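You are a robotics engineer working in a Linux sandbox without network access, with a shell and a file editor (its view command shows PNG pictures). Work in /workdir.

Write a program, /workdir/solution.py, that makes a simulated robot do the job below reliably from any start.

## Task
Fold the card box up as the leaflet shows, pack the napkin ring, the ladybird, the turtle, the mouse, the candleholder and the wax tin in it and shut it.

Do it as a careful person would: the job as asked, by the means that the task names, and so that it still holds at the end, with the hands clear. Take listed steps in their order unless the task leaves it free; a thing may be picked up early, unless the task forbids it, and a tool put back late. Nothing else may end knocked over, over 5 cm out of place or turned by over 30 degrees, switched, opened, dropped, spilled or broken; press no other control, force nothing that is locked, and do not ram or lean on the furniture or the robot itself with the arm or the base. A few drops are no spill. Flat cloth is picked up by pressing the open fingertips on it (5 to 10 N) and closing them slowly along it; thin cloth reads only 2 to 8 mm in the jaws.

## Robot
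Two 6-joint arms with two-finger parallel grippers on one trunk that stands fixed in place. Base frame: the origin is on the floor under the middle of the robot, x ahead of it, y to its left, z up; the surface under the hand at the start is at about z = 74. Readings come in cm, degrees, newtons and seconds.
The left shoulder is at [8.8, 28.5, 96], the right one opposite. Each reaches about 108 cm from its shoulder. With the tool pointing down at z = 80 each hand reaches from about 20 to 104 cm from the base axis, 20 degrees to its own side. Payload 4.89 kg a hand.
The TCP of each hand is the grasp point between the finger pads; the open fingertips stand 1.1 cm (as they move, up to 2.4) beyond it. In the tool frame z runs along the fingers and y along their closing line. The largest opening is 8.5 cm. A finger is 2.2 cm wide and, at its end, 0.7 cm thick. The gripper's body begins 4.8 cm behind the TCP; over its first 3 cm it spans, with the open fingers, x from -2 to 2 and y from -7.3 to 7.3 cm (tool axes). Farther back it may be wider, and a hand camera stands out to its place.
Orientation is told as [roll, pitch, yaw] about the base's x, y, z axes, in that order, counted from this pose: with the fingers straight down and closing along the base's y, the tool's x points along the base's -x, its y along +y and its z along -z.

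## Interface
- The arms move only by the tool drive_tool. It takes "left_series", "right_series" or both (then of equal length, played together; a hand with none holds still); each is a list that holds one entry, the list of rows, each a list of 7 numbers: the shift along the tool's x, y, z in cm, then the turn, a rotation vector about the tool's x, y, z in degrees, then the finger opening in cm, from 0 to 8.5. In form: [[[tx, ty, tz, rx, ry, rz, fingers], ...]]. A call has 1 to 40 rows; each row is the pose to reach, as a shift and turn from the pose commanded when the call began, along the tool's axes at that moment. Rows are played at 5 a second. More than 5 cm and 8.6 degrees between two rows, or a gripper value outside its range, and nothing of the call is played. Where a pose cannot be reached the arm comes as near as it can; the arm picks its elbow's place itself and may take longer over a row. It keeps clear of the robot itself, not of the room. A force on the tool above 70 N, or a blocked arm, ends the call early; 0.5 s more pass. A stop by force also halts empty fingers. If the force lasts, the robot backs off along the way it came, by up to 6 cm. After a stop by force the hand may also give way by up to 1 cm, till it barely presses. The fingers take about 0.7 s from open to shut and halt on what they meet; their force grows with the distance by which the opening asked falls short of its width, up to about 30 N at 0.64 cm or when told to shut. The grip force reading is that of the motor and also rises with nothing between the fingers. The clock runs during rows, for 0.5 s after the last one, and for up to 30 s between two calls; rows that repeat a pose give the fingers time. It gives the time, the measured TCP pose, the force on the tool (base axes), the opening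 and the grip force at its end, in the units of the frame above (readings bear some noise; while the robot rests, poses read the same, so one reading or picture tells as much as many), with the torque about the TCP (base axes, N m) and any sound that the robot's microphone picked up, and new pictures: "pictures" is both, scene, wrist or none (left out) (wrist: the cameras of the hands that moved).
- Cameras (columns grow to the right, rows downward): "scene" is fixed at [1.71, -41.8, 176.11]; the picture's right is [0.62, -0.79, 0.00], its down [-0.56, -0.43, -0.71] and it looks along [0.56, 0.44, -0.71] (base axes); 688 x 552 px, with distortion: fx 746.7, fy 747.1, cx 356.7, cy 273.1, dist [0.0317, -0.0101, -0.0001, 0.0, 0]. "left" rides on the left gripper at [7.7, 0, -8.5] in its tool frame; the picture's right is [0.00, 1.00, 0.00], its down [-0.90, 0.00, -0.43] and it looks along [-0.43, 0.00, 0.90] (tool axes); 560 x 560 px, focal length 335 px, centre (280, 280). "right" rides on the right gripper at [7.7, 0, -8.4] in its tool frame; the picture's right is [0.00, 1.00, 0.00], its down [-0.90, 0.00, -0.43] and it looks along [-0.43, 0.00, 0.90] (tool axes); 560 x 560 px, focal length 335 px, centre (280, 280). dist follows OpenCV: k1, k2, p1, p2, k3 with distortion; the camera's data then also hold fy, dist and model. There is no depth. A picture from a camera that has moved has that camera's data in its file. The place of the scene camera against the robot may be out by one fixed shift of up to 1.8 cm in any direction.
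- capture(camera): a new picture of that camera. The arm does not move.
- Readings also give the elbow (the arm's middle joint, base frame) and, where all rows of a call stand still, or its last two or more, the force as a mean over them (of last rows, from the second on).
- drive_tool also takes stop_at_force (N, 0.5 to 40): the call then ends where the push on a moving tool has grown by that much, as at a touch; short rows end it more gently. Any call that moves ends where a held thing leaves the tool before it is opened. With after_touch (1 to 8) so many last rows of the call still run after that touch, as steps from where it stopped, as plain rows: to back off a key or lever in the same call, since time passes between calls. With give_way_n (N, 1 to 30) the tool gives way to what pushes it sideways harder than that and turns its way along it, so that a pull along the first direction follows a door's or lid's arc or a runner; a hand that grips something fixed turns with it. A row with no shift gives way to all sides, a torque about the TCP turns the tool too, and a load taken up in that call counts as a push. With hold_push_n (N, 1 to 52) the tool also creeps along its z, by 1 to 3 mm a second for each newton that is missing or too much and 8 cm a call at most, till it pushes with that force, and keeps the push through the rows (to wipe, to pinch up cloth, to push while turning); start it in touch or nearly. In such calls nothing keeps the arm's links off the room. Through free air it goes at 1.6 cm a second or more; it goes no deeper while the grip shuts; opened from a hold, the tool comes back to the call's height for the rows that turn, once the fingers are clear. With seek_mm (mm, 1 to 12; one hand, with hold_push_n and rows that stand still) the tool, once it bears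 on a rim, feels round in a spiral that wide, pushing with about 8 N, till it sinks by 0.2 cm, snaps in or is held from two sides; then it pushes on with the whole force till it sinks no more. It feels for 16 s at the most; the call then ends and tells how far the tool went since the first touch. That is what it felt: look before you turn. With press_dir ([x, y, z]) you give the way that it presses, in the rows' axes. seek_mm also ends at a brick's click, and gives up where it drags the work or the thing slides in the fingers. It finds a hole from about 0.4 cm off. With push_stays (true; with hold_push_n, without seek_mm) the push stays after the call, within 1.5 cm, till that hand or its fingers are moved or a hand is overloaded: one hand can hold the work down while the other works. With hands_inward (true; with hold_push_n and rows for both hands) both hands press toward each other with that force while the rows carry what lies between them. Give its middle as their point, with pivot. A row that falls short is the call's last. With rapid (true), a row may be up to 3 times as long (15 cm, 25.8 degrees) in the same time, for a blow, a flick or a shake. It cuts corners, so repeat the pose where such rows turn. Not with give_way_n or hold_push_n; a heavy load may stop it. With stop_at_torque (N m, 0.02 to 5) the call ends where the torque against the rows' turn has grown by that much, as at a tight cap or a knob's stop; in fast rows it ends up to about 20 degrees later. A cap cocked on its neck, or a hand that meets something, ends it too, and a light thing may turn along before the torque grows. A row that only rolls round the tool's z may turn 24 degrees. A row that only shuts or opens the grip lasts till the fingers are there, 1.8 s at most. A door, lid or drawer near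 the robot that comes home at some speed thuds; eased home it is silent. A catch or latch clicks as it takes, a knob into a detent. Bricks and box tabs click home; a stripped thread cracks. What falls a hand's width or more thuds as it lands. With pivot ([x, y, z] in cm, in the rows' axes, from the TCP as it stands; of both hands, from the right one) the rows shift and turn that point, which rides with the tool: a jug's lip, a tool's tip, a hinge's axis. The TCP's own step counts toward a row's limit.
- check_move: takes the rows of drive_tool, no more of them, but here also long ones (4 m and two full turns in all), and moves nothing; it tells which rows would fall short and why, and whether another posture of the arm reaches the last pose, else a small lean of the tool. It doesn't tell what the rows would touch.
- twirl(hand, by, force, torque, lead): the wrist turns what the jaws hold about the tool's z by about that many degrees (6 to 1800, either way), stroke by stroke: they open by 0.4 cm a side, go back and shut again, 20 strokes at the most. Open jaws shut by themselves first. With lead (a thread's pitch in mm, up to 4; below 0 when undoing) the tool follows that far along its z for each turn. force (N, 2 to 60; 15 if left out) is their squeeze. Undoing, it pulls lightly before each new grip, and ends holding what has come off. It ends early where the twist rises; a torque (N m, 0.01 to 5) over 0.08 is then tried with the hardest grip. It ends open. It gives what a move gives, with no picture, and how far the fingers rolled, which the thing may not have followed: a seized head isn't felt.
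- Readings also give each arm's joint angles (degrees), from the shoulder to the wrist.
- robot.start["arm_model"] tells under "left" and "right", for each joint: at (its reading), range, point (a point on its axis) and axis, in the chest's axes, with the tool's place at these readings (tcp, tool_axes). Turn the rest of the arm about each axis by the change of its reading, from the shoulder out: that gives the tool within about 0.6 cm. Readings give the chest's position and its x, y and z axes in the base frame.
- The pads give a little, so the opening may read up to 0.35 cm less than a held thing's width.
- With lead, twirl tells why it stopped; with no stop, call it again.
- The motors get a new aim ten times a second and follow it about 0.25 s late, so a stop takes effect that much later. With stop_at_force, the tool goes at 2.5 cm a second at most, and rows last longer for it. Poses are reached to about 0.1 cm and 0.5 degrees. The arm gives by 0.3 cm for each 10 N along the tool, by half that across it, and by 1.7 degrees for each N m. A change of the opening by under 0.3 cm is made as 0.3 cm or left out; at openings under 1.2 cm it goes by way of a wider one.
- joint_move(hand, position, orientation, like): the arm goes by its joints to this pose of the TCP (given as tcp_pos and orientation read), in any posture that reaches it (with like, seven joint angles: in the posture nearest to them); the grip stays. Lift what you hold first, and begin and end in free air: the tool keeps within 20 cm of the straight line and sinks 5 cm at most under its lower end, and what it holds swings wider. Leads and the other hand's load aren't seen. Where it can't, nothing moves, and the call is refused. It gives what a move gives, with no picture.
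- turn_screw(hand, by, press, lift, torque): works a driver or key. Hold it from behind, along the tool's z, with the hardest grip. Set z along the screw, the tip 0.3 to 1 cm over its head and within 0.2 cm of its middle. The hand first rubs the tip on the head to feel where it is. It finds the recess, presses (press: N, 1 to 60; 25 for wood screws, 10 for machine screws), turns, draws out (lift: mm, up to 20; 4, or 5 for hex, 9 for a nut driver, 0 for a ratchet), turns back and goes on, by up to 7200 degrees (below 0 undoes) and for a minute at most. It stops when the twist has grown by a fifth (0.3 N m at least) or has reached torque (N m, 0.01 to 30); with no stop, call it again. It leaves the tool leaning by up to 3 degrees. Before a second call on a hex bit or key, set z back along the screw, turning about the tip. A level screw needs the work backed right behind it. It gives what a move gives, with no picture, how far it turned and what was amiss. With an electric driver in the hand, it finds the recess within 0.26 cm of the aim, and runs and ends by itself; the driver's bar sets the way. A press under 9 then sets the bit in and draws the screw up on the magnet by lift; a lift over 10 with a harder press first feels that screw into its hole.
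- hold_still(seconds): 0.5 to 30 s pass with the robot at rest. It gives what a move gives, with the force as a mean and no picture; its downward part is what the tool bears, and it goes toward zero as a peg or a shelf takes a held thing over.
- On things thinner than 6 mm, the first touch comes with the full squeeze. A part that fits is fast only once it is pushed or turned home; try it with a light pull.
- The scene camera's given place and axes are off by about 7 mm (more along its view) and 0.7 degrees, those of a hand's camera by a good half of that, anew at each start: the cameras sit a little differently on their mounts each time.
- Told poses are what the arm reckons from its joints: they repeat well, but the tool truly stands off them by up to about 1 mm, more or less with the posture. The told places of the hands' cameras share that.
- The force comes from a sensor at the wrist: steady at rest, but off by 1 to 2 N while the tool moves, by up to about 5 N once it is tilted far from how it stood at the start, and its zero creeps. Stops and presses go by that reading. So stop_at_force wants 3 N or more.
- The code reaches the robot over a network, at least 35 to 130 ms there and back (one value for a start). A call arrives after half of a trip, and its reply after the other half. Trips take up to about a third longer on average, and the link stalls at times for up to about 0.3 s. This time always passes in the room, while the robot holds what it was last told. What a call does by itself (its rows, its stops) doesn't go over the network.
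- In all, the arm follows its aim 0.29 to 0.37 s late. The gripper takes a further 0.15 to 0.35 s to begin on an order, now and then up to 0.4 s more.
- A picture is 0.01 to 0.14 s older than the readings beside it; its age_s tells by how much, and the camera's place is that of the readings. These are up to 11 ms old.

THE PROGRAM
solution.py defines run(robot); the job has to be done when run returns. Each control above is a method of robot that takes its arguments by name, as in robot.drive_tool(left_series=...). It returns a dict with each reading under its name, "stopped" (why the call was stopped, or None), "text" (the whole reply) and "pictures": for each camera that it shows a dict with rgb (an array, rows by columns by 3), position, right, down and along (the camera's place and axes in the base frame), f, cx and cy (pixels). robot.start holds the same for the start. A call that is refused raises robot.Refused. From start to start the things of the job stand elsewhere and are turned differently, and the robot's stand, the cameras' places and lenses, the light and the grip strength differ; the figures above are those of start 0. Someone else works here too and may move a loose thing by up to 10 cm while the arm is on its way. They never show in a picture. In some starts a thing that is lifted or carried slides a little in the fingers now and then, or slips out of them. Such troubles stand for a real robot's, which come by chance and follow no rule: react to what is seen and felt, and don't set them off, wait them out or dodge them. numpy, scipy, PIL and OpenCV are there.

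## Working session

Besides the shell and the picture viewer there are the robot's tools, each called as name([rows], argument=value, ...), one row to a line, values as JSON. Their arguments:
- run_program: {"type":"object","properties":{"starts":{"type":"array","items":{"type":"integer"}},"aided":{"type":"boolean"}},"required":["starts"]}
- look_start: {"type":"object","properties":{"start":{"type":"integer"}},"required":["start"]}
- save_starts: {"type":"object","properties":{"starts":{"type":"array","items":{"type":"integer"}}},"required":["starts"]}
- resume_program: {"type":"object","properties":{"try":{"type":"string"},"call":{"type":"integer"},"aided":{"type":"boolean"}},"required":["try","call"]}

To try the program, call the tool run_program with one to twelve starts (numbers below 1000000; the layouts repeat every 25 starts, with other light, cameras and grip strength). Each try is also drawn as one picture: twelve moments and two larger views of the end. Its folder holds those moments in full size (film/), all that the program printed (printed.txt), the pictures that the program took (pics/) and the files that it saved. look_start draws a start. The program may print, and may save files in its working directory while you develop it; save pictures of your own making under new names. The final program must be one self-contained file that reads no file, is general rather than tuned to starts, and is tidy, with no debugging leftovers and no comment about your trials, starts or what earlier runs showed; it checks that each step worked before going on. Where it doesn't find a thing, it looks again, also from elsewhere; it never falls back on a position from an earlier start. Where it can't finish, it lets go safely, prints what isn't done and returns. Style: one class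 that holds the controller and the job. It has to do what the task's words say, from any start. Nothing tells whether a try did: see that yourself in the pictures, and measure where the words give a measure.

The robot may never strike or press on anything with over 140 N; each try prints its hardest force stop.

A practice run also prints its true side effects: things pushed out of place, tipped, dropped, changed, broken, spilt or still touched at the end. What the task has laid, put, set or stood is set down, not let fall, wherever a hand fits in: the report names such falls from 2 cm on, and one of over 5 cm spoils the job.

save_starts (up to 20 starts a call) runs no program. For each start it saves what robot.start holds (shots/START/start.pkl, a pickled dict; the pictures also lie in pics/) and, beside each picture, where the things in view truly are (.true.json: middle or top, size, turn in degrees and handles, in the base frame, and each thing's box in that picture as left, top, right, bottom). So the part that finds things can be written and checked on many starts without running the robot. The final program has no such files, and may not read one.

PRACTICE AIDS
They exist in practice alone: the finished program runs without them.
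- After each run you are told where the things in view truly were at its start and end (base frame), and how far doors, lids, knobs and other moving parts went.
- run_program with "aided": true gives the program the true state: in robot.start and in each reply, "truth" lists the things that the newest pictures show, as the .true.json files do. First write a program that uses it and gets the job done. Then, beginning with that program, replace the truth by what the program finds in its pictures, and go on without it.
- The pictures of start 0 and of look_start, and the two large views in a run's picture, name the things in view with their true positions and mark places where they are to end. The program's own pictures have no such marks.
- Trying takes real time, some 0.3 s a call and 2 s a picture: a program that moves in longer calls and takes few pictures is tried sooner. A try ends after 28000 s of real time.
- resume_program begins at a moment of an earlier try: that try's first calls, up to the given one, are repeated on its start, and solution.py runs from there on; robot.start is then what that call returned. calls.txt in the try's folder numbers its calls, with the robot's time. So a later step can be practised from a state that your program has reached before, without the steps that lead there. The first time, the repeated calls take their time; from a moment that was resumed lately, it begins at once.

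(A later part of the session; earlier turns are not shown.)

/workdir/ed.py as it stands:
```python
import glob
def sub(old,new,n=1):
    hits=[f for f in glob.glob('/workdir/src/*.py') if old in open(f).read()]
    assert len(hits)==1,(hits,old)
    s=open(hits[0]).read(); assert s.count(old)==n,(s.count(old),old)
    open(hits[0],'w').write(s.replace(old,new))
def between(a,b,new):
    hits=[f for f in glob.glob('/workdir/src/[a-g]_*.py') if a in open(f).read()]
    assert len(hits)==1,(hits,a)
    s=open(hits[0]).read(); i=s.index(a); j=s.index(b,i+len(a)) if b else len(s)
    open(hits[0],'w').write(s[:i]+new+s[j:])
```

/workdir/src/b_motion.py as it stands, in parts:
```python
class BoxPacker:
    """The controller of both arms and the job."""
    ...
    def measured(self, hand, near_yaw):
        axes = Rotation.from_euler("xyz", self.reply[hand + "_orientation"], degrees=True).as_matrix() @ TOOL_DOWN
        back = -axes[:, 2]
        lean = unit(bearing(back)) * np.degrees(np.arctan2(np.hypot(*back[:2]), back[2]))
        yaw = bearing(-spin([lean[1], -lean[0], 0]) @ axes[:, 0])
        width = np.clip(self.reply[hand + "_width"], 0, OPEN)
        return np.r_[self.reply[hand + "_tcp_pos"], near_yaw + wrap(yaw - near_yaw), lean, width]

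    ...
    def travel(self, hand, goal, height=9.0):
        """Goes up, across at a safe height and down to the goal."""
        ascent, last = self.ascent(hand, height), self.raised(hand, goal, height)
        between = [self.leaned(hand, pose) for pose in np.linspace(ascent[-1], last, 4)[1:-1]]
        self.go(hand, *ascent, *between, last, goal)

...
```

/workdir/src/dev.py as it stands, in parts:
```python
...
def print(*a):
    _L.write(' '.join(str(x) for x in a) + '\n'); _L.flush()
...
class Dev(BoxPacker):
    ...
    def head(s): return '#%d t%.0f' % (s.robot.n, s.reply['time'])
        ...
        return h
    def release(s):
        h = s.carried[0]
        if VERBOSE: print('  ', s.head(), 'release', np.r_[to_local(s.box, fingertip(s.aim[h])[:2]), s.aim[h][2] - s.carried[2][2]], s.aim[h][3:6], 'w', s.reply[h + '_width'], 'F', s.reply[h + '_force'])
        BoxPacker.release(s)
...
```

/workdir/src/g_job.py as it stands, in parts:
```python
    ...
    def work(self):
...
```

```bash
cd /workdir && ./L 170 | head -90
```

```text
/workdir/runs/054_start26
      #225 t466  l[0.01 5.08 0.78] F[ 0.  -0.3  0.3] g2.32  FW=50 LBE=91 LFE=87 LS=90 RBE=87 RFE=89 RS=90
      #226 t468  l[0.01 5.1  0.85] F[-0.1 -0.3  0.1] g3.12  
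      #227 t470 the left hand fell short l[-0.19  5.03 10.35] F[ 0.  -0.3 -0.4] g3.12  IW=20
#227 t470 roll the front wall over
   #235 t478 fit [69.2  10.24 -1.05]   err [ 0.1   0.04 -0.05] | WT=48
   #235 t478 survey [69.2  10.24 -1.05] edge 58.5 c(82,-34) l(66,-19) n(80,-24) t(89,-23) w(72,-34) m(62,-26)
      #238 t492  l[0.02 4.95 1.3 ] F[ 0.2 -0.2  0.8] g2.04  
      #239 t494  l[-0.11  5.07  0.61] F[-2.1 -5.3 31.9] g2.24  
   #242 t498 fit [69.16 10.17 -1.13] front=49 rim=44 inner=25  err [ 0.06 -0.13 -0.13] | 
      #243 t501  r[ -0.06 -20.7    1.01] F[-0.1  1.5 -0.1] g0.00  
      #245 t513  r[-0.03 -7.36  5.44] F[0.8 0.8 1.8] g4.44  FW=81 IW=27 LFE=89 WT=73
      #246 t514  r[-0.11 -7.08  4.25] F[1.4 1.9 2.6] g4.44  FW=85 IW=30 WT=82
      #247 t516  r[-0.11 -7.02  3.27] F[0.7 1.4 3.2] g4.16  FW=87 IW=33 WT=90
      #248 t517  r[-0.13 -7.03  2.4 ] F[0.1 2.6 3.8] g3.68  FW=88 IW=38 LFE=90 RFE=90 WT=96
      #249 t519  r[-0.13 -7.14  1.82] F[0.2 3.5 3.9] g3.40  IW=46 WT=97
      #250 t520  r[-0.12 -7.38  1.4 ] F[0.6 3.9 3.8] g2.95  IW=54
      #251 t521  r[-0.1  -7.51  1.15] F[-1.5  3.9  2.2] g2.39  FW=89 IW=61
      #252 t522  r[-0.1  -7.61  1.16] F[-0.5 19.4  2.4] g2.32  IW=66 WT=94
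      #253 t524  r[-0.08 -7.93  1.22] F[-1.1 14.  -0.8] g1.81  IW=88 WT=79
      #254 t525  r[-0.09 -8.32  1.28] F[-1.3  2.7 -3.4] g0.92  FW=90 IW=109 WT=71
      #255 t528  r[-0.05 -8.3   1.3 ] F[1.8 2.6 1. ] g0.97  IW=101 WT=80
   TEXT 256 heard: click, click
      #256 t529  r[-0.03 -8.3   0.83] F[1.9 2.4 2.8] g0.97  IW=99 WT=82
      #257 t531  r[-0.07 -8.31  0.88] F[0.2 1.7 0.1] g3.04  IW=97
   #261 t535 fit [69.18 10.06 -1.12]   err [ 0.08 -0.14 -0.12] | 
      #266 t541  l[-0.08  5.25  0.69] F[ 0.1 -0.2  3.5] g2.00  
      #267 t544  l[-0.07  5.29  0.79] F[-0.1 -0.3 -0.7] g2.76  
The box is packed and shut.
#270 t555 real 72 err [ 0.08 -0.14 -0.12] | 
```

```bash
cd /workdir
cat > e1.py <<'EOF'
from ed import *
sub('''    def release(s):
''','''    def travel(s, hand, goal, *a):
        BoxPacker.travel(s, hand, goal, *a); m = s.measured(hand, goal[3])
        if np.linalg.norm(m[:3] - goal[:3]) > 0.2: print('  ', s.head(), 'DESYNC short', hand, m - goal)
    def release(s):
''')
EOF
python3 e1.py; ./mk dev 1 ""
```

```text
1471 solution.py
```

run_program(starts=[46,47,48,49,50,52,53,55,56,59,66,69], aided=true)

```text
start 46: the program ran to its end; ended at 939 s after 432 calls; force stops 0; side effects: none; picture: runs/055_start46/film.png
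truly, at the start (base frame, cm): card box middle [79.5, 23.3, 74.1], turned -7.0 degrees; napkin ring middle [85.6, -1.4, 75.0], turned -88.0 degrees; card box inside top [79.5, 23.4, 74.3], turned -7.0 degrees; ladybird middle [69.7, -1.5, 74.9], turned -30.0 degrees; turtle middle [60.5, -25.0, 74.9], turned 105.0 degrees; mouse middle [81.3, -11.9, 75.0], turned 111.0 degrees; candleholder middle [88.1, -24.8, 75.0], turned 57.0 degrees; wax tin middle [68.0, -10.5, 74.9], turned -123.0 degrees; card box left side middle [68.0, 24.7, 74.1], turned to 0.0 degrees (shut 90.0, open 0.0); card box left back ear middle [69.4, 35.6, 74.1], turned to 0.0 degrees (shut 90.0, open 0.0); tray middle [74.0, -34.5, 75.2], turned -90.0 degrees; card box left front ear middle [66.6, 13.5, 74.1], turned to -0.0 degrees (shut 90.0, open 0.0); card box left lid wing middle [71.7, 46.3, 74.1], turned to 0.0 degrees (shut 90.0, open 0.0); card box back wall middle [80.8, 34.3, 74.1], turned to -0.0 degrees (shut 90.0, open 0.0); card box front wall middle [78.1, 12.3, 74.1], turned to -0.0 degrees (shut 90.0, open 0.0); card box wall top middle [77.8, 9.6, 74.1], turned to -0.0 degrees (shut 90.0, open 0.0)
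truly, at the end (base frame, cm): tray middle [74.0, -34.5, 75.2], turned -90.0 degrees; card box back wall middle [68.8, 22.4, 76.6], turned to 87.3 degrees (shut 90.0, open 0.0)
truly, parts that move: card box left side turns from 90 (shut) to 0 (open) degrees: 0 at the start, 0 to 159 on the way, 89.9 at the end; card box left back ear turns from 90 (shut) to 0 (open) degrees: 0 at the start, -72.6 to 160.2 on the way, 89.4 at the end; card box left front ear turns from 90 (shut) to 0 (open) degrees: -0 at the start, -72.6 to 156.3 on the way, 89.6 at the end; card box left lid wing turns from 90 (shut) to 0 (open) degrees: 0 at the start, -0.1 to 160.8 on the way, 93.2 at the end; card box back wall turns from 90 (shut) to 0 (open) degrees: -0 at the start, -0.2 to 90.6 on the way, 87.3 at the end; card box front wall turns from 90 (shut) to 0 (open) degrees: -0 at the start, -0.1 to 90.5 on the way, 89.4 at the end; card box wall top turns from 90 (shut) to 0 (open) degrees: -0 at the start, -0.1 to 98.4 on the way, 82.9 at the end; card box right side turns from 90 (shut) to 0 (open) degrees: 0 at the start, 0 to 156.6 on the way, 90.3 at the end

start 47: the program ran to its end; ended at 1014 s after 465 calls; force stops 0; side effects: none; picture: runs/055_start47/film.png
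truly, at the start (base frame, cm): card box middle [83.1, 11.3, 74.1], turned 4.0 degrees; napkin ring middle [64.6, -3.1, 75.0], turned -136.0 degrees; card box inside top [83.1, 11.4, 74.3], turned 4.0 degrees; ladybird middle [89.0, -23.9, 74.9], turned 144.0 degrees; turtle middle [68.5, -23.0, 74.9], turned 179.0 degrees; mouse middle [78.2, -19.6, 75.0], turned 147.0 degrees; candleholder middle [78.7, -11.9, 75.0], turned -4.0 degrees; wax tin middle [66.7, -17.0, 74.9], turned -97.0 degrees; tray middle [74.0, -34.5, 75.2], turned -90.0 degrees; card box left back ear middle [70.8, 21.4, 74.1], turned to 0.0 degrees (shut 90.0, open 0.0); card box left side middle [71.6, 10.4, 74.1], turned to 0.0 degrees (shut 90.0, open 0.0); card box left lid wing middle [71.0, 32.4, 74.1], turned to 0.0 degrees (shut 90.0, open 0.0); card box left front ear middle [72.4, -0.8, 74.1], turned to -0.0 degrees (shut 90.0, open 0.0); card box back wall middle [82.3, 22.3, 74.1], turned to -0.0 degrees (shut 90.0, open 0.0)
truly, at the end (base frame, cm): tray middle [74.0, -34.5, 75.2], turned -90.0 degrees; card box back wall middle [68.8, 21.5, 76.6], turned to 87.3 degrees (shut 90.0, open 0.0)
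truly, parts that move: card box left back ear turns from 90 (shut) to 0 (open) degrees: 0 at the start, -73.2 to 156.6 on the way, 89.4 at the end; card box left side turns from 90 (shut) to 0 (open) degrees: 0 at the start, 0 to 159.2 on the way, 89.8 at the end; card box left lid wing turns from 90 (shut) to 0 (open) degrees: 0 at the start, 0 to 157.6 on the way, 90.8 at the end; card box left front ear turns from 90 (shut) to 0 (open) degrees: -0 at the start, -73.3 to 156.1 on the way, 89.6 at the end; card box back wall turns from 90 (shut) to 0 (open) degrees: -0 at the start, -0.2 to 90.5 on the way, 87.3 at the end; card box lid turns from 90 (shut) to 0 (open) degrees: 0 at the start, -0.5 to 92.6 on the way, 92.6 at the end; card box inner wall turns from 90 (shut) to 0 (open) degrees: 0 at the start, 0 to 109.1 on the way, 96.6 at the end; card box right back ear turns from 90 (shut) to 0 (open) degrees: 0 at the start, -65.8 to 157.2 on the way, 89.4 at the end

start 48: the program ran to its end; ended at 1022 s after 488 calls; force stops 0; side effects: none; picture: runs/055_start48/film.png
truly, at the start (base frame, cm): card box middle [80.8, 12.2, 74.1], turned -2.0 degrees; napkin ring middle [79.5, -14.6, 75.0], turned 170.0 degrees; card box inside top [80.8, 12.3, 74.3], turned -2.0 degrees; ladybird middle [64.5, -21.2, 74.9], turned -174.0 degrees; turtle middle [96.9, -27.5, 74.9], turned -61.0 degrees; mouse middle [66.9, -9.9, 75.0], turned 34.0 degrees; candleholder middle [84.7, -30.0, 75.0], turned -27.0 degrees; wax tin middle [78.3, -21.8, 74.9], turned 16.0 degrees; card box left side middle [69.3, 12.6, 74.1], turned to 0.0 degrees (shut 90.0, open 0.0); card box left front ear middle [68.8, 1.4, 74.1], turned to -0.0 degrees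 (shut 90.0, open 0.0); card box left back ear middle [69.7, 23.7, 74.1], turned to 0.0 degrees (shut 90.0, open 0.0); card box front wall middle [80.4, 1.1, 74.1], turned to -0.0 degrees (shut 90.0, open 0.0); card box left lid wing middle [71.2, 34.5, 74.1], turned to 0.0 degrees (shut 90.0, open 0.0); card box wall top middle [80.2, -1.7, 74.1], turned to -0.0 degrees (shut 90.0, open 0.0); card box back wall middle [81.3, 23.2, 74.1], turned to -0.0 degrees (shut 90.0, open 0.0); tray middle [74.0, -39.5, 75.2], turned -90.0 degrees
truly, at the end (base frame, cm): tray middle [74.0, -39.5, 75.2], turned -90.0 degrees; card box wall top middle [69.1, 1.4, 79.0], turned to 82.9 degrees (shut 90.0, open 0.0); card box front wall middle [69.1, 1.1, 76.6], turned to 89.4 degrees (shut 90.0, open 0.0); card box back wall middle [69.1, 18.5, 76.6], turned to 87.4 degrees (shut 90.0, open 0.0); card box inner wall middle [69.1, 1.8, 76.7], turned to 96.2 degrees (shut 90.0, open 0.0)
truly, parts that move: card box left side turns from 90 (shut) to 0 (open) degrees: 0 at the start, 0 to 158.3 on the way, 90.3 at the end; card box left front ear turns from 90 (shut) to 0 (open) degrees: -0 at the start, -70.3 to 156.7 on the way, 89.6 at the end; card box left back ear turns from 90 (shut) to 0 (open) degrees: 0 at the start, -70.3 to 158.3 on the way, 89.4 at the end; card box front wall turns from 90 (shut) to 0 (open) degrees: -0 at the start, -0.1 to 90.7 on the way, 89.4 at the end; card box left lid wing turns from 90 (shut) to 0 (open) degrees: 0 at the start, 0 to 160.4 on the way, 92.6 at the end; card box wall top turns from 90 (shut) to 0 (open) degrees: -0 at the start, -0.2 to 97.9 on the way, 82.9 at the end; card box back wall turns from 90 (shut) to 0 (open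) degrees: -0 at the start, -0.2 to 90.5 on the way, 87.4 at the end; card box lid turns from 90 (shut) to 0 (open) degrees: 0 at the start, -0.3 to 92.6 on the way, 92.6 at the end

start 49: the program ran to its end; ended at 1042 s after 486 calls; force stops 0; side effects: none; picture: runs/055_start49/film.png
truly, at the start (base frame, cm): card box middle [80.1, 13.8, 74.1], turned 8.0 degrees; napkin ring middle [103.4, -27.0, 75.0], turned 62.0 degrees; card box inside top [80.1, 13.9, 74.3], turned 8.0 degrees; ladybird middle [93.7, -13.6, 74.9], turned 6.0 degrees; turtle middle [86.2, -25.2, 74.9], turned -88.0 degrees; mouse middle [82.8, -16.2, 75.0], turned -162.0 degrees; candleholder middle [71.5, -14.3, 75.0], turned 167.0 degrees; wax tin middle [73.0, -26.2, 74.9], turned -142.0 degrees; card box left side middle [68.6, 12.1, 74.1], turned to 0.0 degrees (shut 90.0, open 0.0); card box left back ear middle [67.1, 23.1, 74.1], turned to 0.0 degrees (shut 90.0, open 0.0); tray middle [79.0, -39.5, 75.2], turned -90.0 degrees; card box left front ear middle [70.2, 1.0, 74.1], turned to -0.0 degrees (shut 90.0, open 0.0); card box left lid wing middle [66.6, 34.0, 74.1], turned to 0.0 degrees (shut 90.0, open 0.0); card box back wall middle [78.5, 24.7, 74.1], turned to -0.0 degrees (shut 90.0, open 0.0); card box lid middle [77.1, 35.2, 74.1], turned to 0.0 degrees (shut 90.0, open 0.0); card box front wall middle [81.6, 2.8, 74.1], turned to -0.0 degrees (shut 90.0, open 0.0)
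truly, at the end (base frame, cm): tray middle [79.0, -39.5, 75.2], turned -90.0 degrees; card box wall top middle [73.2, 1.4, 79.0], turned to 82.6 degrees (shut 90.0, open 0.0)
truly, parts that move: card box left side turns from 90 (shut) to 0 (open) degrees: 0 at the start, 0 to 159.3 on the way, 89.9 at the end; card box left back ear turns from 90 (shut) to 0 (open) degrees: 0 at the start, -73.3 to 154.7 on the way, 89.4 at the end; card box left front ear turns from 90 (shut) to 0 (open) degrees: -0 at the start, -73.4 to 155 on the way, 89.6 at the end; card box left lid wing turns from 90 (shut) to 0 (open) degrees: 0 at the start, 0 to 159.1 on the way, 92.2 at the end; card box back wall turns from 90 (shut) to 0 (open) degrees: -0 at the start, -0.2 to 90.5 on the way, 87.3 at the end; card box lid turns from 90 (shut) to 0 (open) degrees: 0 at the start, -0.6 to 92.4 on the way, 92.4 at the end; card box front wall turns from 90 (shut) to 0 (open) degrees: -0 at the start, -0.1 to 90.6 on the way, 89.4 at the end; card box right back ear turns from 90 (shut) to 0 (open) degrees: 0 at the start, -55.9 to 156.2 on the way, 89.4 at the end

start 50: the program ran to its end; ended at 1060 s after 533 calls; force stops 0; side effects: none; picture: runs/055_start50/film.png
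truly, at the start (base frame, cm): card box middle [83.7, 30.4, 74.1], turned 18.0 degrees; napkin ring middle [65.7, 8.3, 75.0], turned 157.0 degrees; card box inside top [83.7, 30.6, 74.3], turned 18.0 degrees; ladybird middle [99.0, -4.1, 74.9], turned 5.0 degrees; turtle middle [71.8, -3.1, 74.9], turned 63.0 degrees; mouse middle [88.8, -19.3, 75.0], turned -171.0 degrees; candleholder middle [63.7, -16.0, 75.0], turned -150.0 degrees; wax tin middle [64.2, -3.3, 74.9], turned 175.0 degrees; card box left back ear middle [69.3, 37.3, 74.1], turned to 0.0 degrees (shut 90.0, open 0.0); card box left lid wing middle [66.8, 48.0, 74.1], turned to 0.0 degrees (shut 90.0, open 0.0); card box back wall middle [80.3, 40.9, 74.1], turned to -0.0 degrees (shut 90.0, open 0.0); card box lid middle [77.0, 50.9, 74.1], turned to 0.0 degrees (shut 90.0, open 0.0); card box left side middle [72.7, 26.8, 74.1], turned to 0.0 degrees (shut 90.0, open 0.0); tray middle [74.0, -24.5, 75.2], turned -90.0 degrees; card box lid flap middle [73.8, 60.5, 74.1], turned to 0.0 degrees (shut 90.0, open 0.0); card box right back ear middle [91.3, 44.5, 74.1], turned to 0.0 degrees (shut 90.0, open 0.0)
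truly, at the end (base frame, cm): card box middle [68.9, 12.8, 74.1], turned 0.0 degrees; tray middle [74.0, -24.5, 75.2], turned -90.0 degrees; card box back wall middle [68.9, 21.6, 76.6], turned to 87.3 degrees (shut 90.0, open 0.0)
truly, parts that move: card box left back ear turns from 90 (shut) to 0 (open) degrees: 0 at the start, -72.2 to 157.8 on the way, 89.4 at the end; card box left lid wing turns from 90 (shut) to 0 (open) degrees: 0 at the start, -0.1 to 159.5 on the way, 91.8 at the end; card box back wall turns from 90 (shut) to 0 (open) degrees: -0 at the start, -0.2 to 90.5 on the way, 87.3 at the end; card box lid turns from 90 (shut) to 0 (open) degrees: 0 at the start, -0.3 to 92.7 on the way, 92.7 at the end; card box left side turns from 90 (shut) to 0 (open) degrees: 0 at the start, 0 to 158.9 on the way, 89.9 at the end; card box lid flap turns from 90 (shut) to 0 (open) degrees: 0 at the start, 0 to 103 on the way, 86.9 at the end; card box right back ear turns from 90 (shut) to 0 (open) degrees: 0 at the start, -65.3 to 153.4 on the way, 89.4 at the end; card box front wall turns from 90 (shut) to 0 (open) degrees: -0 at the start, -0.1 to 90.5 on the way, 89.4 at the end

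start 52: the program ran to its end; ended at 1024 s after 478 calls; force stops 0; side effects: none; picture: runs/055_start52/film.png
truly, at the start (base frame, cm): card box middle [80.5, 22.3, 74.1], turned 0.0 degrees; napkin ring middle [62.5, -16.6, 75.0], turned -166.0 degrees; card box inside top [80.5, 22.5, 74.3], turned 0.0 degrees; ladybird middle [86.3, -20.9, 74.9], turned 113.0 degrees; turtle middle [94.6, -19.6, 74.9], turned 41.0 degrees; mouse middle [88.0, -6.6, 75.0], turned -83.0 degrees; candleholder middle [98.0, -5.0, 75.0], turned -10.0 degrees; wax tin middle [78.8, -4.2, 74.9], turned 121.0 degrees; card box left side middle [69.0, 22.4, 74.1], turned to 0.0 degrees (shut 90.0, open 0.0); card box left back ear middle [69.1, 33.4, 74.1], turned to 0.0 degrees (shut 90.0, open 0.0); tray middle [74.0, -29.5, 75.2], turned -90.0 degrees; card box left front ear middle [68.9, 11.2, 74.1], turned to -0.0 degrees (shut 90.0, open 0.0); card box left lid wing middle [70.1, 44.3, 74.1], turned to 0.0 degrees (shut 90.0, open 0.0); card box back wall middle [80.6, 33.4, 74.1], turned to -0.0 degrees (shut 90.0, open 0.0); card box front wall middle [80.5, 11.2, 74.1], turned to -0.0 degrees (shut 90.0, open 0.0); card box lid middle [80.7, 43.9, 74.1], turned to 0.0 degrees (shut 90.0, open 0.0)
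truly, at the end (base frame, cm): tray middle [74.0, -29.5, 75.2], turned -90.0 degrees; card box back wall middle [68.9, 20.4, 76.6], turned to 87.3 degrees (shut 90.0, open 0.0)
truly, parts that move: card box left side turns from 90 (shut) to 0 (open) degrees: 0 at the start, 0 to 158.7 on the way, 89.8 at the end; card box left back ear turns from 90 (shut) to 0 (open) degrees: 0 at the start, -71.5 to 159 on the way, 89.4 at the end; card box left front ear turns from 90 (shut) to 0 (open) degrees: -0 at the start, -71.5 to 154.7 on the way, 89.6 at the end; card box left lid wing turns from 90 (shut) to 0 (open) degrees: 0 at the start, -0.1 to 159 on the way, 92.3 at the end; card box back wall turns from 90 (shut) to 0 (open) degrees: -0 at the start, -0.2 to 90.5 on the way, 87.3 at the end; card box front wall turns from 90 (shut) to 0 (open) degrees: -0 at the start, -0.1 to 90.5 on the way, 89.4 at the end; card box lid turns from 90 (shut) to 0 (open) degrees: 0 at the start, -0.3 to 92.4 on the way, 92.4 at the end; card box right side turns from 90 (shut) to 0 (open) degrees: 0 at the start, 0 to 157.3 on the way, 90 at the end

start 53: the program ran to its end; ended at 929 s after 418 calls; force stops 0; side effects: none; picture: runs/055_start53/film.png
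truly, at the start (base frame, cm): card box middle [75.4, 12.0, 74.1], turned -6.0 degrees; napkin ring middle [67.6, -29.0, 75.0], turned 23.0 degrees; card box inside top [75.4, 12.2, 74.3], turned -6.0 degrees; ladybird middle [64.8, -10.8, 74.9], turned -47.0 degrees; turtle middle [84.8, -27.3, 74.9], turned -127.0 degrees; mouse middle [85.8, -11.8, 75.0], turned 107.0 degrees; candleholder middle [74.7, -22.2, 75.0], turned 144.0 degrees; wax tin middle [73.8, -13.3, 74.9], turned -23.0 degrees; card box left side middle [63.9, 13.1, 74.1], turned to 0.0 degrees (shut 90.0, open 0.0); card box left front ear middle [62.8, 1.9, 74.1], turned to -0.0 degrees (shut 90.0, open 0.0); card box left back ear middle [65.0, 24.1, 74.1], turned to 0.0 degrees (shut 90.0, open 0.0); card box front wall middle [74.3, 1.0, 74.1], turned to -0.0 degrees (shut 90.0, open 0.0); card box back wall middle [76.5, 23.0, 74.1], turned to -0.0 degrees (shut 90.0, open 0.0); card box wall top middle [74.1, -1.7, 74.1], turned to -0.0 degrees (shut 90.0, open 0.0); card box left lid wing middle [67.0, 34.9, 74.1], turned to 0.0 degrees (shut 90.0, open 0.0); card box inner wall middle [73.8, -4.4, 74.1], turned to 0.0 degrees (shut 90.0, open 0.0)
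truly, at the end (base frame, cm): tray middle [74.0, -39.5, 75.2], turned -90.0 degrees; card box back wall middle [68.8, 23.7, 76.6], turned to 87.4 degrees (shut 90.0, open 0.0)
truly, parts that move: card box left side turns from 90 (shut) to 0 (open) degrees: 0 at the start, -0.1 to 158.6 on the way, 89.9 at the end; card box left front ear turns from 90 (shut) to 0 (open) degrees: -0 at the start, -71.3 to 157.3 on the way, 89.6 at the end; card box left back ear turns from 90 (shut) to 0 (open) degrees: 0 at the start, -71.3 to 156.1 on the way, 89.4 at the end; card box front wall turns from 90 (shut) to 0 (open) degrees: -0 at the start, -0.1 to 90.5 on the way, 89.4 at the end; card box back wall turns from 90 (shut) to 0 (open) degrees: -0 at the start, -0.2 to 90.5 on the way, 87.4 at the end; card box wall top turns from 90 (shut) to 0 (open) degrees: -0 at the start, -0.1 to 98.4 on the way, 85.8 at the end; card box left lid wing turns from 90 (shut) to 0 (open) degrees: 0 at the start, 0 to 159.5 on the way, 92.2 at the end; card box inner wall turns from 90 (shut) to 0 (open) degrees: 0 at the start, 0 to 108.8 on the way, 93.4 at the end

start 55: the program ran to its end; ended at 1014 s after 492 calls; force stops 0; side effects: none; picture: runs/055_start55/film.png
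truly, at the start (base frame, cm): card box middle [80.0, 23.5, 74.1], turned -12.0 degrees; napkin ring middle [93.0, -9.9, 75.0], turned 135.0 degrees; card box inside top [80.0, 23.7, 74.3], turned -12.0 degrees; ladybird middle [89.5, -1.9, 74.9], turned 158.0 degrees; turtle middle [96.9, 0.9, 74.9], turned -90.0 degrees; mouse middle [65.2, -7.9, 75.0], turned 25.0 degrees; candleholder middle [75.8, -8.8, 75.0], turned -146.0 degrees; wax tin middle [84.1, -13.9, 74.9], turned -166.0 degrees; card box left front ear middle [66.4, 14.9, 74.1], turned to -0.0 degrees (shut 90.0, open 0.0); tray middle [74.0, -24.5, 75.2], turned -90.0 degrees; card box left side middle [68.7, 25.9, 74.1], turned to 0.0 degrees (shut 90.0, open 0.0); card box front wall middle [77.7, 12.7, 74.1], turned to -0.0 degrees (shut 90.0, open 0.0); card box wall top middle [77.1, 10.0, 74.1], turned to -0.0 degrees (shut 90.0, open 0.0); card box inner wall middle [76.6, 7.4, 74.1], turned to 0.0 degrees (shut 90.0, open 0.0); card box left back ear middle [71.0, 36.7, 74.1], turned to 0.0 degrees (shut 90.0, open 0.0)
truly, at the end (base frame, cm): tray middle [74.0, -24.5, 75.2], turned -90.0 degrees; card box wall top middle [69.0, 1.3, 79.0], turned to 82.0 degrees (shut 90.0, open 0.0); card box front wall middle [69.0, 0.9, 76.6], turned to 89.4 degrees (shut 90.0, open 0.0); card box back wall middle [69.0, 18.4, 76.6], turned to 87.3 degrees (shut 90.0, open 0.0); card box inner wall middle [69.0, 1.6, 76.7], turned to 97.0 degrees (shut 90.0, open 0.0); card box lid flap middle [69.0, 2.1, 77.1], turned to 87.2 degrees (shut 90.0, open 0.0)
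truly, parts that move: card box left front ear turns from 90 (shut) to 0 (open) degrees: -0 at the start, -71.7 to 156.7 on the way, 89.6 at the end; card box left side turns from 90 (shut) to 0 (open) degrees: 0 at the start, 0 to 158.7 on the way, 89.9 at the end; card box front wall turns from 90 (shut) to 0 (open) degrees: -0 at the start, -0.1 to 90.5 on the way, 89.4 at the end; card box wall top turns from 90 (shut) to 0 (open) degrees: -0 at the start, -0.1 to 98.5 on the way, 82 at the end; card box inner wall turns from 90 (shut) to 0 (open) degrees: 0 at the start, 0 to 108.8 on the way, 97 at the end; card box left back ear turns from 90 (shut) to 0 (open) degrees: 0 at the start, -71.7 to 160.1 on the way, 89.4 at the end; card box back wall turns from 90 (shut) to 0 (open) degrees: -0 at the start, -0.2 to 90.6 on the way, 87.3 at the end; card box right side turns from 90 (shut) to 0 (open) degrees: 0 at the start, 0 to 158.2 on the way, 90.1 at the end

start 56: the program ran to its end; ended at 979 s after 452 calls; force stops 0; side effects: none; picture: runs/055_start56/film.png
truly, at the start (base frame, cm): card box middle [76.0, 8.3, 74.1], turned -33.0 degrees; napkin ring middle [86.5, -30.4, 75.0], turned 167.0 degrees; card box inside top [76.1, 8.4, 74.3], turned -33.0 degrees; ladybird middle [73.4, -29.0, 74.9], turned -148.0 degrees; turtle middle [79.3, -16.9, 74.9], turned -32.0 degrees; mouse middle [66.9, -19.3, 75.0], turned -38.0 degrees; candleholder middle [87.4, -19.8, 75.0], turned -2.0 degrees; wax tin middle [97.0, -23.5, 74.9], turned 81.0 degrees; card box left front ear middle [60.2, 5.2, 74.1], turned to -0.0 degrees (shut 90.0, open 0.0); card box left side middle [66.4, 14.6, 74.1], turned to 0.0 degrees (shut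 90.0, open 0.0); card box front wall middle [69.9, -1.0, 74.1], turned to -0.0 degrees (shut 90.0, open 0.0); card box wall top middle [68.4, -3.3, 74.1], turned to -0.0 degrees (shut 90.0, open 0.0); card box inner wall middle [66.9, -5.5, 74.1], turned to 0.0 degrees (shut 90.0, open 0.0); card box left back ear middle [72.5, 23.8, 74.1], turned to 0.0 degrees (shut 90.0, open 0.0); card box back wall middle [82.1, 17.5, 74.1], turned to -0.0 degrees (shut 90.0, open 0.0); card box right front ear middle [79.5, -7.5, 74.1], turned to -0.0 degrees (shut 90.0, open 0.0)
truly, at the end (base frame, cm): tray middle [74.0, -44.5, 75.2], turned -90.0 degrees; card box wall top middle [68.5, 1.6, 79.0], turned to 83.0 degrees (shut 90.0, open 0.0); card box front wall middle [68.5, 1.2, 76.6], turned to 89.4 degrees (shut 90.0, open 0.0); card box back wall middle [69.0, 18.7, 76.6], turned to 87.3 degrees (shut 90.0, open 0.0); card box inner wall middle [68.5, 1.9, 76.7], turned to 96.1 degrees (shut 90.0, open 0.0)
truly, parts that move: card box left front ear turns from 90 (shut) to 0 (open) degrees: -0 at the start, -68.9 to 155.1 on the way, 89.6 at the end; card box left side turns from 90 (shut) to 0 (open) degrees: 0 at the start, 0 to 157.9 on the way, 90.3 at the end; card box front wall turns from 90 (shut) to 0 (open) degrees: -0 at the start, -0.1 to 90.6 on the way, 89.4 at the end; card box wall top turns from 90 (shut) to 0 (open) degrees: -0 at the start, -0.1 to 98.6 on the way, 83 at the end; card box inner wall turns from 90 (shut) to 0 (open) degrees: 0 at the start, 0 to 108.1 on the way, 96.1 at the end; card box left back ear turns from 90 (shut) to 0 (open) degrees: 0 at the start, -68.9 to 159.3 on the way, 89.4 at the end; card box back wall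 turns from 90 (shut) to 0 (open) degrees: -0 at the start, -0.2 to 90.6 on the way, 87.3 at the end; card box right front ear turns from 90 (shut) to 0 (open) degrees: -0 at the start, -65.8 to 154.9 on the way, 89.6 at the end

start 59: the program ran to its end; ended at 1061 s after 492 calls; force stops 0; side effects: none; picture: runs/055_start59/film.png
truly, at the start (base frame, cm): card box middle [81.4, 22.6, 74.1], turned 49.0 degrees; napkin ring middle [64.3, 0.4, 75.0], turned 57.0 degrees; card box inside top [81.3, 22.7, 74.3], turned 49.0 degrees; ladybird middle [68.8, -17.9, 74.9], turned -57.0 degrees; turtle middle [85.3, -19.6, 74.9], turned -150.0 degrees; mouse middle [89.0, -10.4, 75.0], turned 83.0 degrees; candleholder middle [95.8, -4.1, 75.0], turned -172.0 degrees; wax tin middle [86.6, -28.6, 74.9], turned -74.0 degrees; card box lid middle [65.2, 36.9, 74.1], turned to -0.0 degrees (shut 90.0, open 0.0); card box left lid wing middle [58.0, 29.2, 74.1], turned to 0.0 degrees (shut 90.0, open 0.0); card box back wall middle [73.1, 29.9, 74.1], turned to -0.0 degrees (shut 90.0, open 0.0); card box left back ear middle [65.5, 21.2, 74.1], turned to 0.0 degrees (shut 90.0, open 0.0); card box lid flap middle [57.6, 43.6, 74.1], turned to 0.0 degrees (shut 90.0, open 0.0); card box right lid wing middle [71.9, 45.0, 74.1], turned to 0.0 degrees (shut 90.0, open 0.0); tray middle [74.0, -34.5, 75.2], turned -90.0 degrees; card box right back ear middle [80.8, 38.5, 74.1], turned to 0.0 degrees (shut 90.0, open 0.0)
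truly, at the end (base frame, cm): card box middle [68.9, 15.6, 74.1], turned 0.0 degrees; tray middle [74.0, -34.5, 75.2], turned -90.0 degrees; card box left back ear middle [62.5, 24.0, 76.6], turned to 89.4 degrees (shut 90.0, open 0.0); card box back wall middle [69.0, 24.4, 76.6], turned to 87.3 degrees (shut 90.0, open 0.0)
truly, parts that move: card box lid turns from 90 (shut) to 0 (open) degrees: -0 at the start, -0.5 to 92.5 on the way, 92.5 at the end; card box left lid wing turns from 90 (shut) to 0 (open) degrees: 0 at the start, 0 to 159 on the way, 92.1 at the end; card box back wall turns from 90 (shut) to 0 (open) degrees: -0 at the start, -0.2 to 90.6 on the way, 87.3 at the end; card box left back ear turns from 90 (shut) to 0 (open) degrees: 0 at the start, -70 to 159.9 on the way, 89.4 at the end; card box lid flap turns from 90 (shut) to 0 (open) degrees: 0 at the start, 0 to 104 on the way, 87.1 at the end; card box right lid wing turns from 90 (shut) to 0 (open) degrees: 0 at the start, 0 to 155.1 on the way, 89.9 at the end; card box right back ear turns from 90 (shut) to 0 (open) degrees: 0 at the start, -68.2 to 153.7 on the way, 89.4 at the end; card box left side turns from 90 (shut) to 0 (open) degrees: 0 at the start, 0 to 158.2 on the way, 89.8 at the end

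start 66: the program ran to its end; ended at 1162 s after 547 calls; force stops 0; side effects: none; picture: runs/055_start66/film.png
truly, at the start (base frame, cm): card box middle [84.3, 24.1, 74.1], turned 34.0 degrees; napkin ring middle [96.8, -8.6, 75.0], turned -41.0 degrees; card box inside top [84.3, 24.3, 74.3], turned 34.0 degrees; ladybird middle [74.3, -11.5, 74.9], turned -46.0 degrees; turtle middle [67.4, 9.5, 74.9], turned -96.0 degrees; mouse middle [85.4, -8.7, 75.0], turned 37.0 degrees; candleholder middle [75.2, 6.0, 75.0], turned 134.0 degrees; wax tin middle [74.5, -4.0, 74.9], turned 163.0 degrees; card box left lid wing middle [63.4, 36.5, 74.1], turned to 0.0 degrees (shut 90.0, open 0.0); card box lid middle [72.4, 42.1, 74.1], turned to 0.0 degrees (shut 90.0, open 0.0); card box left back ear middle [68.6, 26.9, 74.1], turned to 0.0 degrees (shut 90.0, open 0.0); card box lid flap middle [66.8, 50.5, 74.1], turned to 0.0 degrees (shut 90.0, open 0.0); card box back wall middle [78.2, 33.3, 74.1], turned to -0.0 degrees (shut 90.0, open 0.0); card box right lid wing middle [81.0, 48.2, 74.1], turned to 0.0 degrees (shut 90.0, open 0.0); card box left side middle [74.7, 17.7, 74.1], turned to 0.0 degrees (shut 90.0, open 0.0); card box right back ear middle [87.9, 39.7, 74.1], turned to 0.0 degrees (shut 90.0, open 0.0)
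truly, at the end (base frame, cm): tray middle [74.0, -24.5, 75.2], turned -90.0 degrees; card box wall top middle [68.9, 1.5, 79.0], turned to 83.0 degrees (shut 90.0, open 0.0); card box front wall middle [68.9, 1.1, 76.6], turned to 89.4 degrees (shut 90.0, open 0.0); card box back wall middle [68.9, 18.6, 76.6], turned to 87.3 degrees (shut 90.0, open 0.0); card box inner wall middle [68.9, 1.9, 76.7], turned to 96.1 degrees (shut 90.0, open 0.0)
truly, parts that move: card box left lid wing turns from 90 (shut) to 0 (open) degrees: 0 at the start, 0 to 159.8 on the way, 92.3 at the end; card box lid turns from 90 (shut) to 0 (open) degrees: 0 at the start, -0.2 to 92.6 on the way, 92.6 at the end; card box left back ear turns from 90 (shut) to 0 (open) degrees: 0 at the start, -71 to 158.5 on the way, 89.4 at the end; card box lid flap turns from 90 (shut) to 0 (open) degrees: 0 at the start, 0 to 102.9 on the way, 86.9 at the end; card box back wall turns from 90 (shut) to 0 (open) degrees: -0 at the start, -0.1 to 90.5 on the way, 87.3 at the end; card box right lid wing turns from 90 (shut) to 0 (open) degrees: 0 at the start, 0 to 156.2 on the way, 90.2 at the end; card box left side turns from 90 (shut) to 0 (open) degrees: 0 at the start, 0 to 158.5 on the way, 90.3 at the end; card box right back ear turns from 90 (shut) to 0 (open) degrees: 0 at the start, -65.9 to 152 on the way, 89.4 at the end

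start 69: the program ran to its end; ended at 971 s after 482 calls; force stops 0; side effects: none; picture: runs/055_start69/film.png
truly, at the start (base frame, cm): card box middle [80.5, 17.2, 74.1], turned -4.0 degrees; napkin ring middle [68.4, -23.8, 75.0], turned -29.0 degrees; card box inside top [80.5, 17.3, 74.3], turned -4.0 degrees; ladybird middle [64.4, 2.4, 74.9], turned -171.0 degrees; turtle middle [81.3, -16.7, 74.9], turned 172.0 degrees; mouse middle [102.1, -18.1, 75.0], turned -5.0 degrees; candleholder middle [70.5, -13.5, 75.0], turned -162.0 degrees; wax tin middle [66.5, -5.3, 74.9], turned -99.0 degrees; tray middle [74.0, -34.5, 75.2], turned -90.0 degrees; card box left side middle [69.0, 18.0, 74.1], turned to 0.0 degrees (shut 90.0, open 0.0); card box left back ear middle [69.8, 29.0, 74.1], turned to 0.0 degrees (shut 90.0, open 0.0); card box left front ear middle [68.1, 6.8, 74.1], turned to -0.0 degrees (shut 90.0, open 0.0); card box back wall middle [81.3, 28.2, 74.1], turned to -0.0 degrees (shut 90.0, open 0.0); card box front wall middle [79.7, 6.1, 74.1], turned to -0.0 degrees (shut 90.0, open 0.0); card box left lid wing middle [71.6, 39.8, 74.1], turned to 0.0 degrees (shut 90.0, open 0.0); card box wall top middle [79.5, 3.4, 74.1], turned to -0.0 degrees (shut 90.0, open 0.0)
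truly, at the end (base frame, cm): tray middle [74.0, -34.5, 75.2], turned -90.0 degrees; card box wall top middle [69.0, 1.2, 79.0], turned to 81.5 degrees (shut 90.0, open 0.0); card box inner wall middle [69.0, 1.6, 76.7], turned to 97.6 degrees (shut 90.0, open 0.0); card box back wall middle [68.9, 18.3, 76.6], turned to 87.4 degrees (shut 90.0, open 0.0)
truly, parts that move: card box left side turns from 90 (shut) to 0 (open) degrees: 0 at the start, -0.1 to 159 on the way, 89.9 at the end; card box left back ear turns from 90 (shut) to 0 (open) degrees: 0 at the start, -72.4 to 161 on the way, 89.4 at the end; card box left front ear turns from 90 (shut) to 0 (open) degrees: -0 at the start, -72.5 to 155.5 on the way, 89.6 at the end; card box back wall turns from 90 (shut) to 0 (open) degrees: -0 at the start, -0.2 to 90.6 on the way, 87.4 at the end; card box front wall turns from 90 (shut) to 0 (open) degrees: -0 at the start, -0.1 to 90.5 on the way, 89.5 at the end; card box left lid wing turns from 90 (shut) to 0 (open) degrees: 0 at the start, 0 to 159 on the way, 92.1 at the end; card box wall top turns from 90 (shut) to 0 (open) degrees: -0 at the start, -0.2 to 98.1 on the way, 81.5 at the end; card box right back ear turns from 90 (shut) to 0 (open) degrees: 0 at the start, -66.4 to 152.2 on the way, 89.4 at the end
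```

```bash
cd /workdir && ./S 12 170 | grep -vE "drag|any \[|click, click"
```

```text
== 055_start46
   #324 t697 DESYNC short right [-0.21  0.   -0.   -0.1  -0.1  -0.03  0.  ]
   #416 t910 DESYNC short right [ 0.13 -0.12 -0.17 -0.1  -0.1  -0.4   0.  ]
   #432 t939 DESYNC short right [ 0.1  -0.08 -0.18  0.1  -0.1  -0.3   0.  ]
The box is packed and shut.
#432 t939 real 788 err [ 0.17 -0.15 -0.07] | BW=87 LBE=89 RBE=89
== 055_start47
   #165 t351 DESYNC short right [-0.13 -0.11  0.18  0.04 -0.2  -0.2   0.  ]
   #449 t984 DESYNC short right [-0.16  0.07  0.23 -0.3  -0.1   0.1   0.  ]
   #465 t1014 DESYNC short right [-0.21  0.07  0.16 -0.1  -0.1   0.3   0.  ]
The box is packed and shut.
#465 t1014 real 793 err [0.14 0.05 0.08] | BW=87
== 055_start48
   #85 t146 DESYNC short left [-0.07  0.19  0.09 -0.14 -0.1   0.06  0.  ]
   #105 t194 DESYNC short left [ 0.13  0.17 -0.04 -0.32 -0.1   0.2   0.  ]
   #121 t232 DESYNC short left [ 0.07  0.21 -0.04 -0.34 -0.3   0.1   0.  ]
   #127 t243 DESYNC short left [ 0.08  0.19 -0.03 -0.44  0.2  -0.1   0.  ]
   #130 t248 DESYNC short left [ 0.1   0.21  0.01 -0.21 -0.    0.1   0.  ]
   #136 t275 DESYNC short left [ 0.11  0.16 -0.06 -0.31 -0.1   0.1   0.  ]
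   #208 t423 DESYNC short left [ 0.1   0.04 -0.18  0.1   0.3   0.2   0.  ]
   #297 t617 DESYNC short left [ 0.02  0.05 -0.22  0.04  0.08  0.29  0.02]
   #308 t642 DESYNC short left [ 0.08  0.1  -0.16  0.1   0.1   0.1   0.  ]
   #342 t720 DESYNC short right [ 0.13  0.12  0.12  0.31 -0.06  0.2  -0.03]
Trying to pack the wax tin: stopped in row 20 (right hand): the held thing left the tool; the commanded pose is now the measured one.
The box is packed and shut.
#488 t1022 real 799 err [-0.04  0.1   0.13] | BW=87 LBE=89
== 055_start49
   #176 t376 DESYNC short right [-0.09  0.21 -0.01  0.15 -0.16  0.33  0.  ]
   #203 t422 DESYNC short right [-0.16  0.09  0.12 -0.03 -0.12  0.1   0.  ]
   #272 t579 DESYNC short right [-0.2  -0.02  0.07  0.2   0.03  0.1   0.  ]
Trying to pack the napkin ring: the napkin ring met something on its way down.
   #486 t1042 DESYNC short right [-0.21 -0.01 -0.08 -0.   -0.1   0.1   0.  ]
The box is packed and shut.
#486 t1042 real 792 err [ 0.29 -0.04 -0.65] | LBE=89
== 055_start50
Trying to pack the mouse: stopped in row 22 (right hand): the held thing left the tool; the commanded pose is now the measured one.
Trying to pack the candleholder: the candleholder is not properly in the fingers.
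The box is packed and shut.
#533 t1060 real 857 err [ 0.08  0.17 -0.16] | RBE=89
== 055_start52
   #179 t379 DESYNC short right [-0.17  0.19 -0.06  0.06 -0.16  0.36 -0.02]
Trying to pack the ladybird: the ladybird is not properly in the fingers.
   #462 t993 DESYNC short right [-0.2  -0.02 -0.02 -0.3   0.2  -0.2   0.  ]
The box is packed and shut.
#478 t1024 real 790 err [0.25 0.07 0.31] | BW=87
== 055_start53
   #100 t202 DESYNC short left [-0.15  0.15  0.01 -0.07 -0.2   0.2   0.  ]
   #327 t727 DESYNC short right [ 0.16  0.06 -0.17  0.    0.2  -0.36  0.  ]
   #402 t898 DESYNC short right [-0.25  0.09 -0.06 -0.2  -0.3  -0.1   0.  ]
   #418 t929 DESYNC short right [-0.22 -0.01 -0.08 -0.2  -0.2  -0.1   0.  ]
The box is packed and shut.
#418 t929 real 739 err [0.21 0.22 0.3 ] | BW=87 RBE=89
== 055_start55
   #254 t510 DESYNC short right [-0.09 -0.13  0.12 -0.01  0.1  -0.2   0.  ]
   #299 t608 DESYNC short right [-0.14 -0.15  0.15 -0.06  0.07  0.2   0.  ]
   #492 t1014 DESYNC short right [-0.13 -0.13 -0.1   0.    0.   -0.1   0.  ]
The box is packed and shut.
#492 t1014 real 799 err [0.04 0.18 0.23] | BW=87 LBE=89
== 055_start56
   #381 t830 DESYNC short right [-0.21 -0.16 -0.17 -0.28 -0.1  -0.27  0.  ]
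   #384 t834 DESYNC short right [-0.13 -0.09 -0.22 -0.18 -0.1  -0.28 -0.01]
   #436 t950 DESYNC short right [-0.11 -0.1  -0.2  -0.3  -0.   -0.3   0.  ]
   #452 t979 DESYNC short right [-0.2  -0.14 -0.17 -0.3  -0.2  -0.4   0.  ]
The box is packed and shut.
#452 t979 real 810 err [ 0.   -0.03 -0.51] | BW=87 LBE=89
== 055_start59
   #299 t620 DESYNC short right [-0.15 -0.11  0.11 -0.25 -0.26  0.    0.  ]
   #476 t1030 DESYNC short right [-0.29  0.05  0.09 -0.4   0.1  -0.1   0.  ]
   #492 t1061 DESYNC short right [-0.27 -0.06  0.07  0.   -0.1  -0.1   0.  ]
The box is packed and shut.
#492 t1061 real 873 err [ 0.15  0.07 -0.1 ] | BW=87 LBE=89 RBE=89
== 055_start66
Trying to roll the front wall over: the flap slipped off the fingers.
   #547 t1162 DESYNC short right [-0.05 -0.12 -0.17 -0.1   0.1  -0.5  -0.03]
The box is packed and shut.
#547 t1162 real 884 err [0.03 0.13 0.05] | BW=87 LBE=89
== 055_start69
   #36 t58 DESYNC short left [ 0.11  0.16 -0.11 -0.1   0.    0.2   0.  ]
   #362 t723 DESYNC short right [-0.19 -0.1   0.07 -0.1  -0.2   0.    0.  ]
   #365 t726 DESYNC short right [-0.2  -0.14  0.07 -0.3  -0.08  0.12  0.  ]
   #379 t762 DESYNC short right [-0.09 -0.19 -0.21 -0.16  0.1  -0.13  0.  ]
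The box is packed and shut.
#482 t971 real 761 err [ 0.07 -0.06  0.29] | BW=87
```

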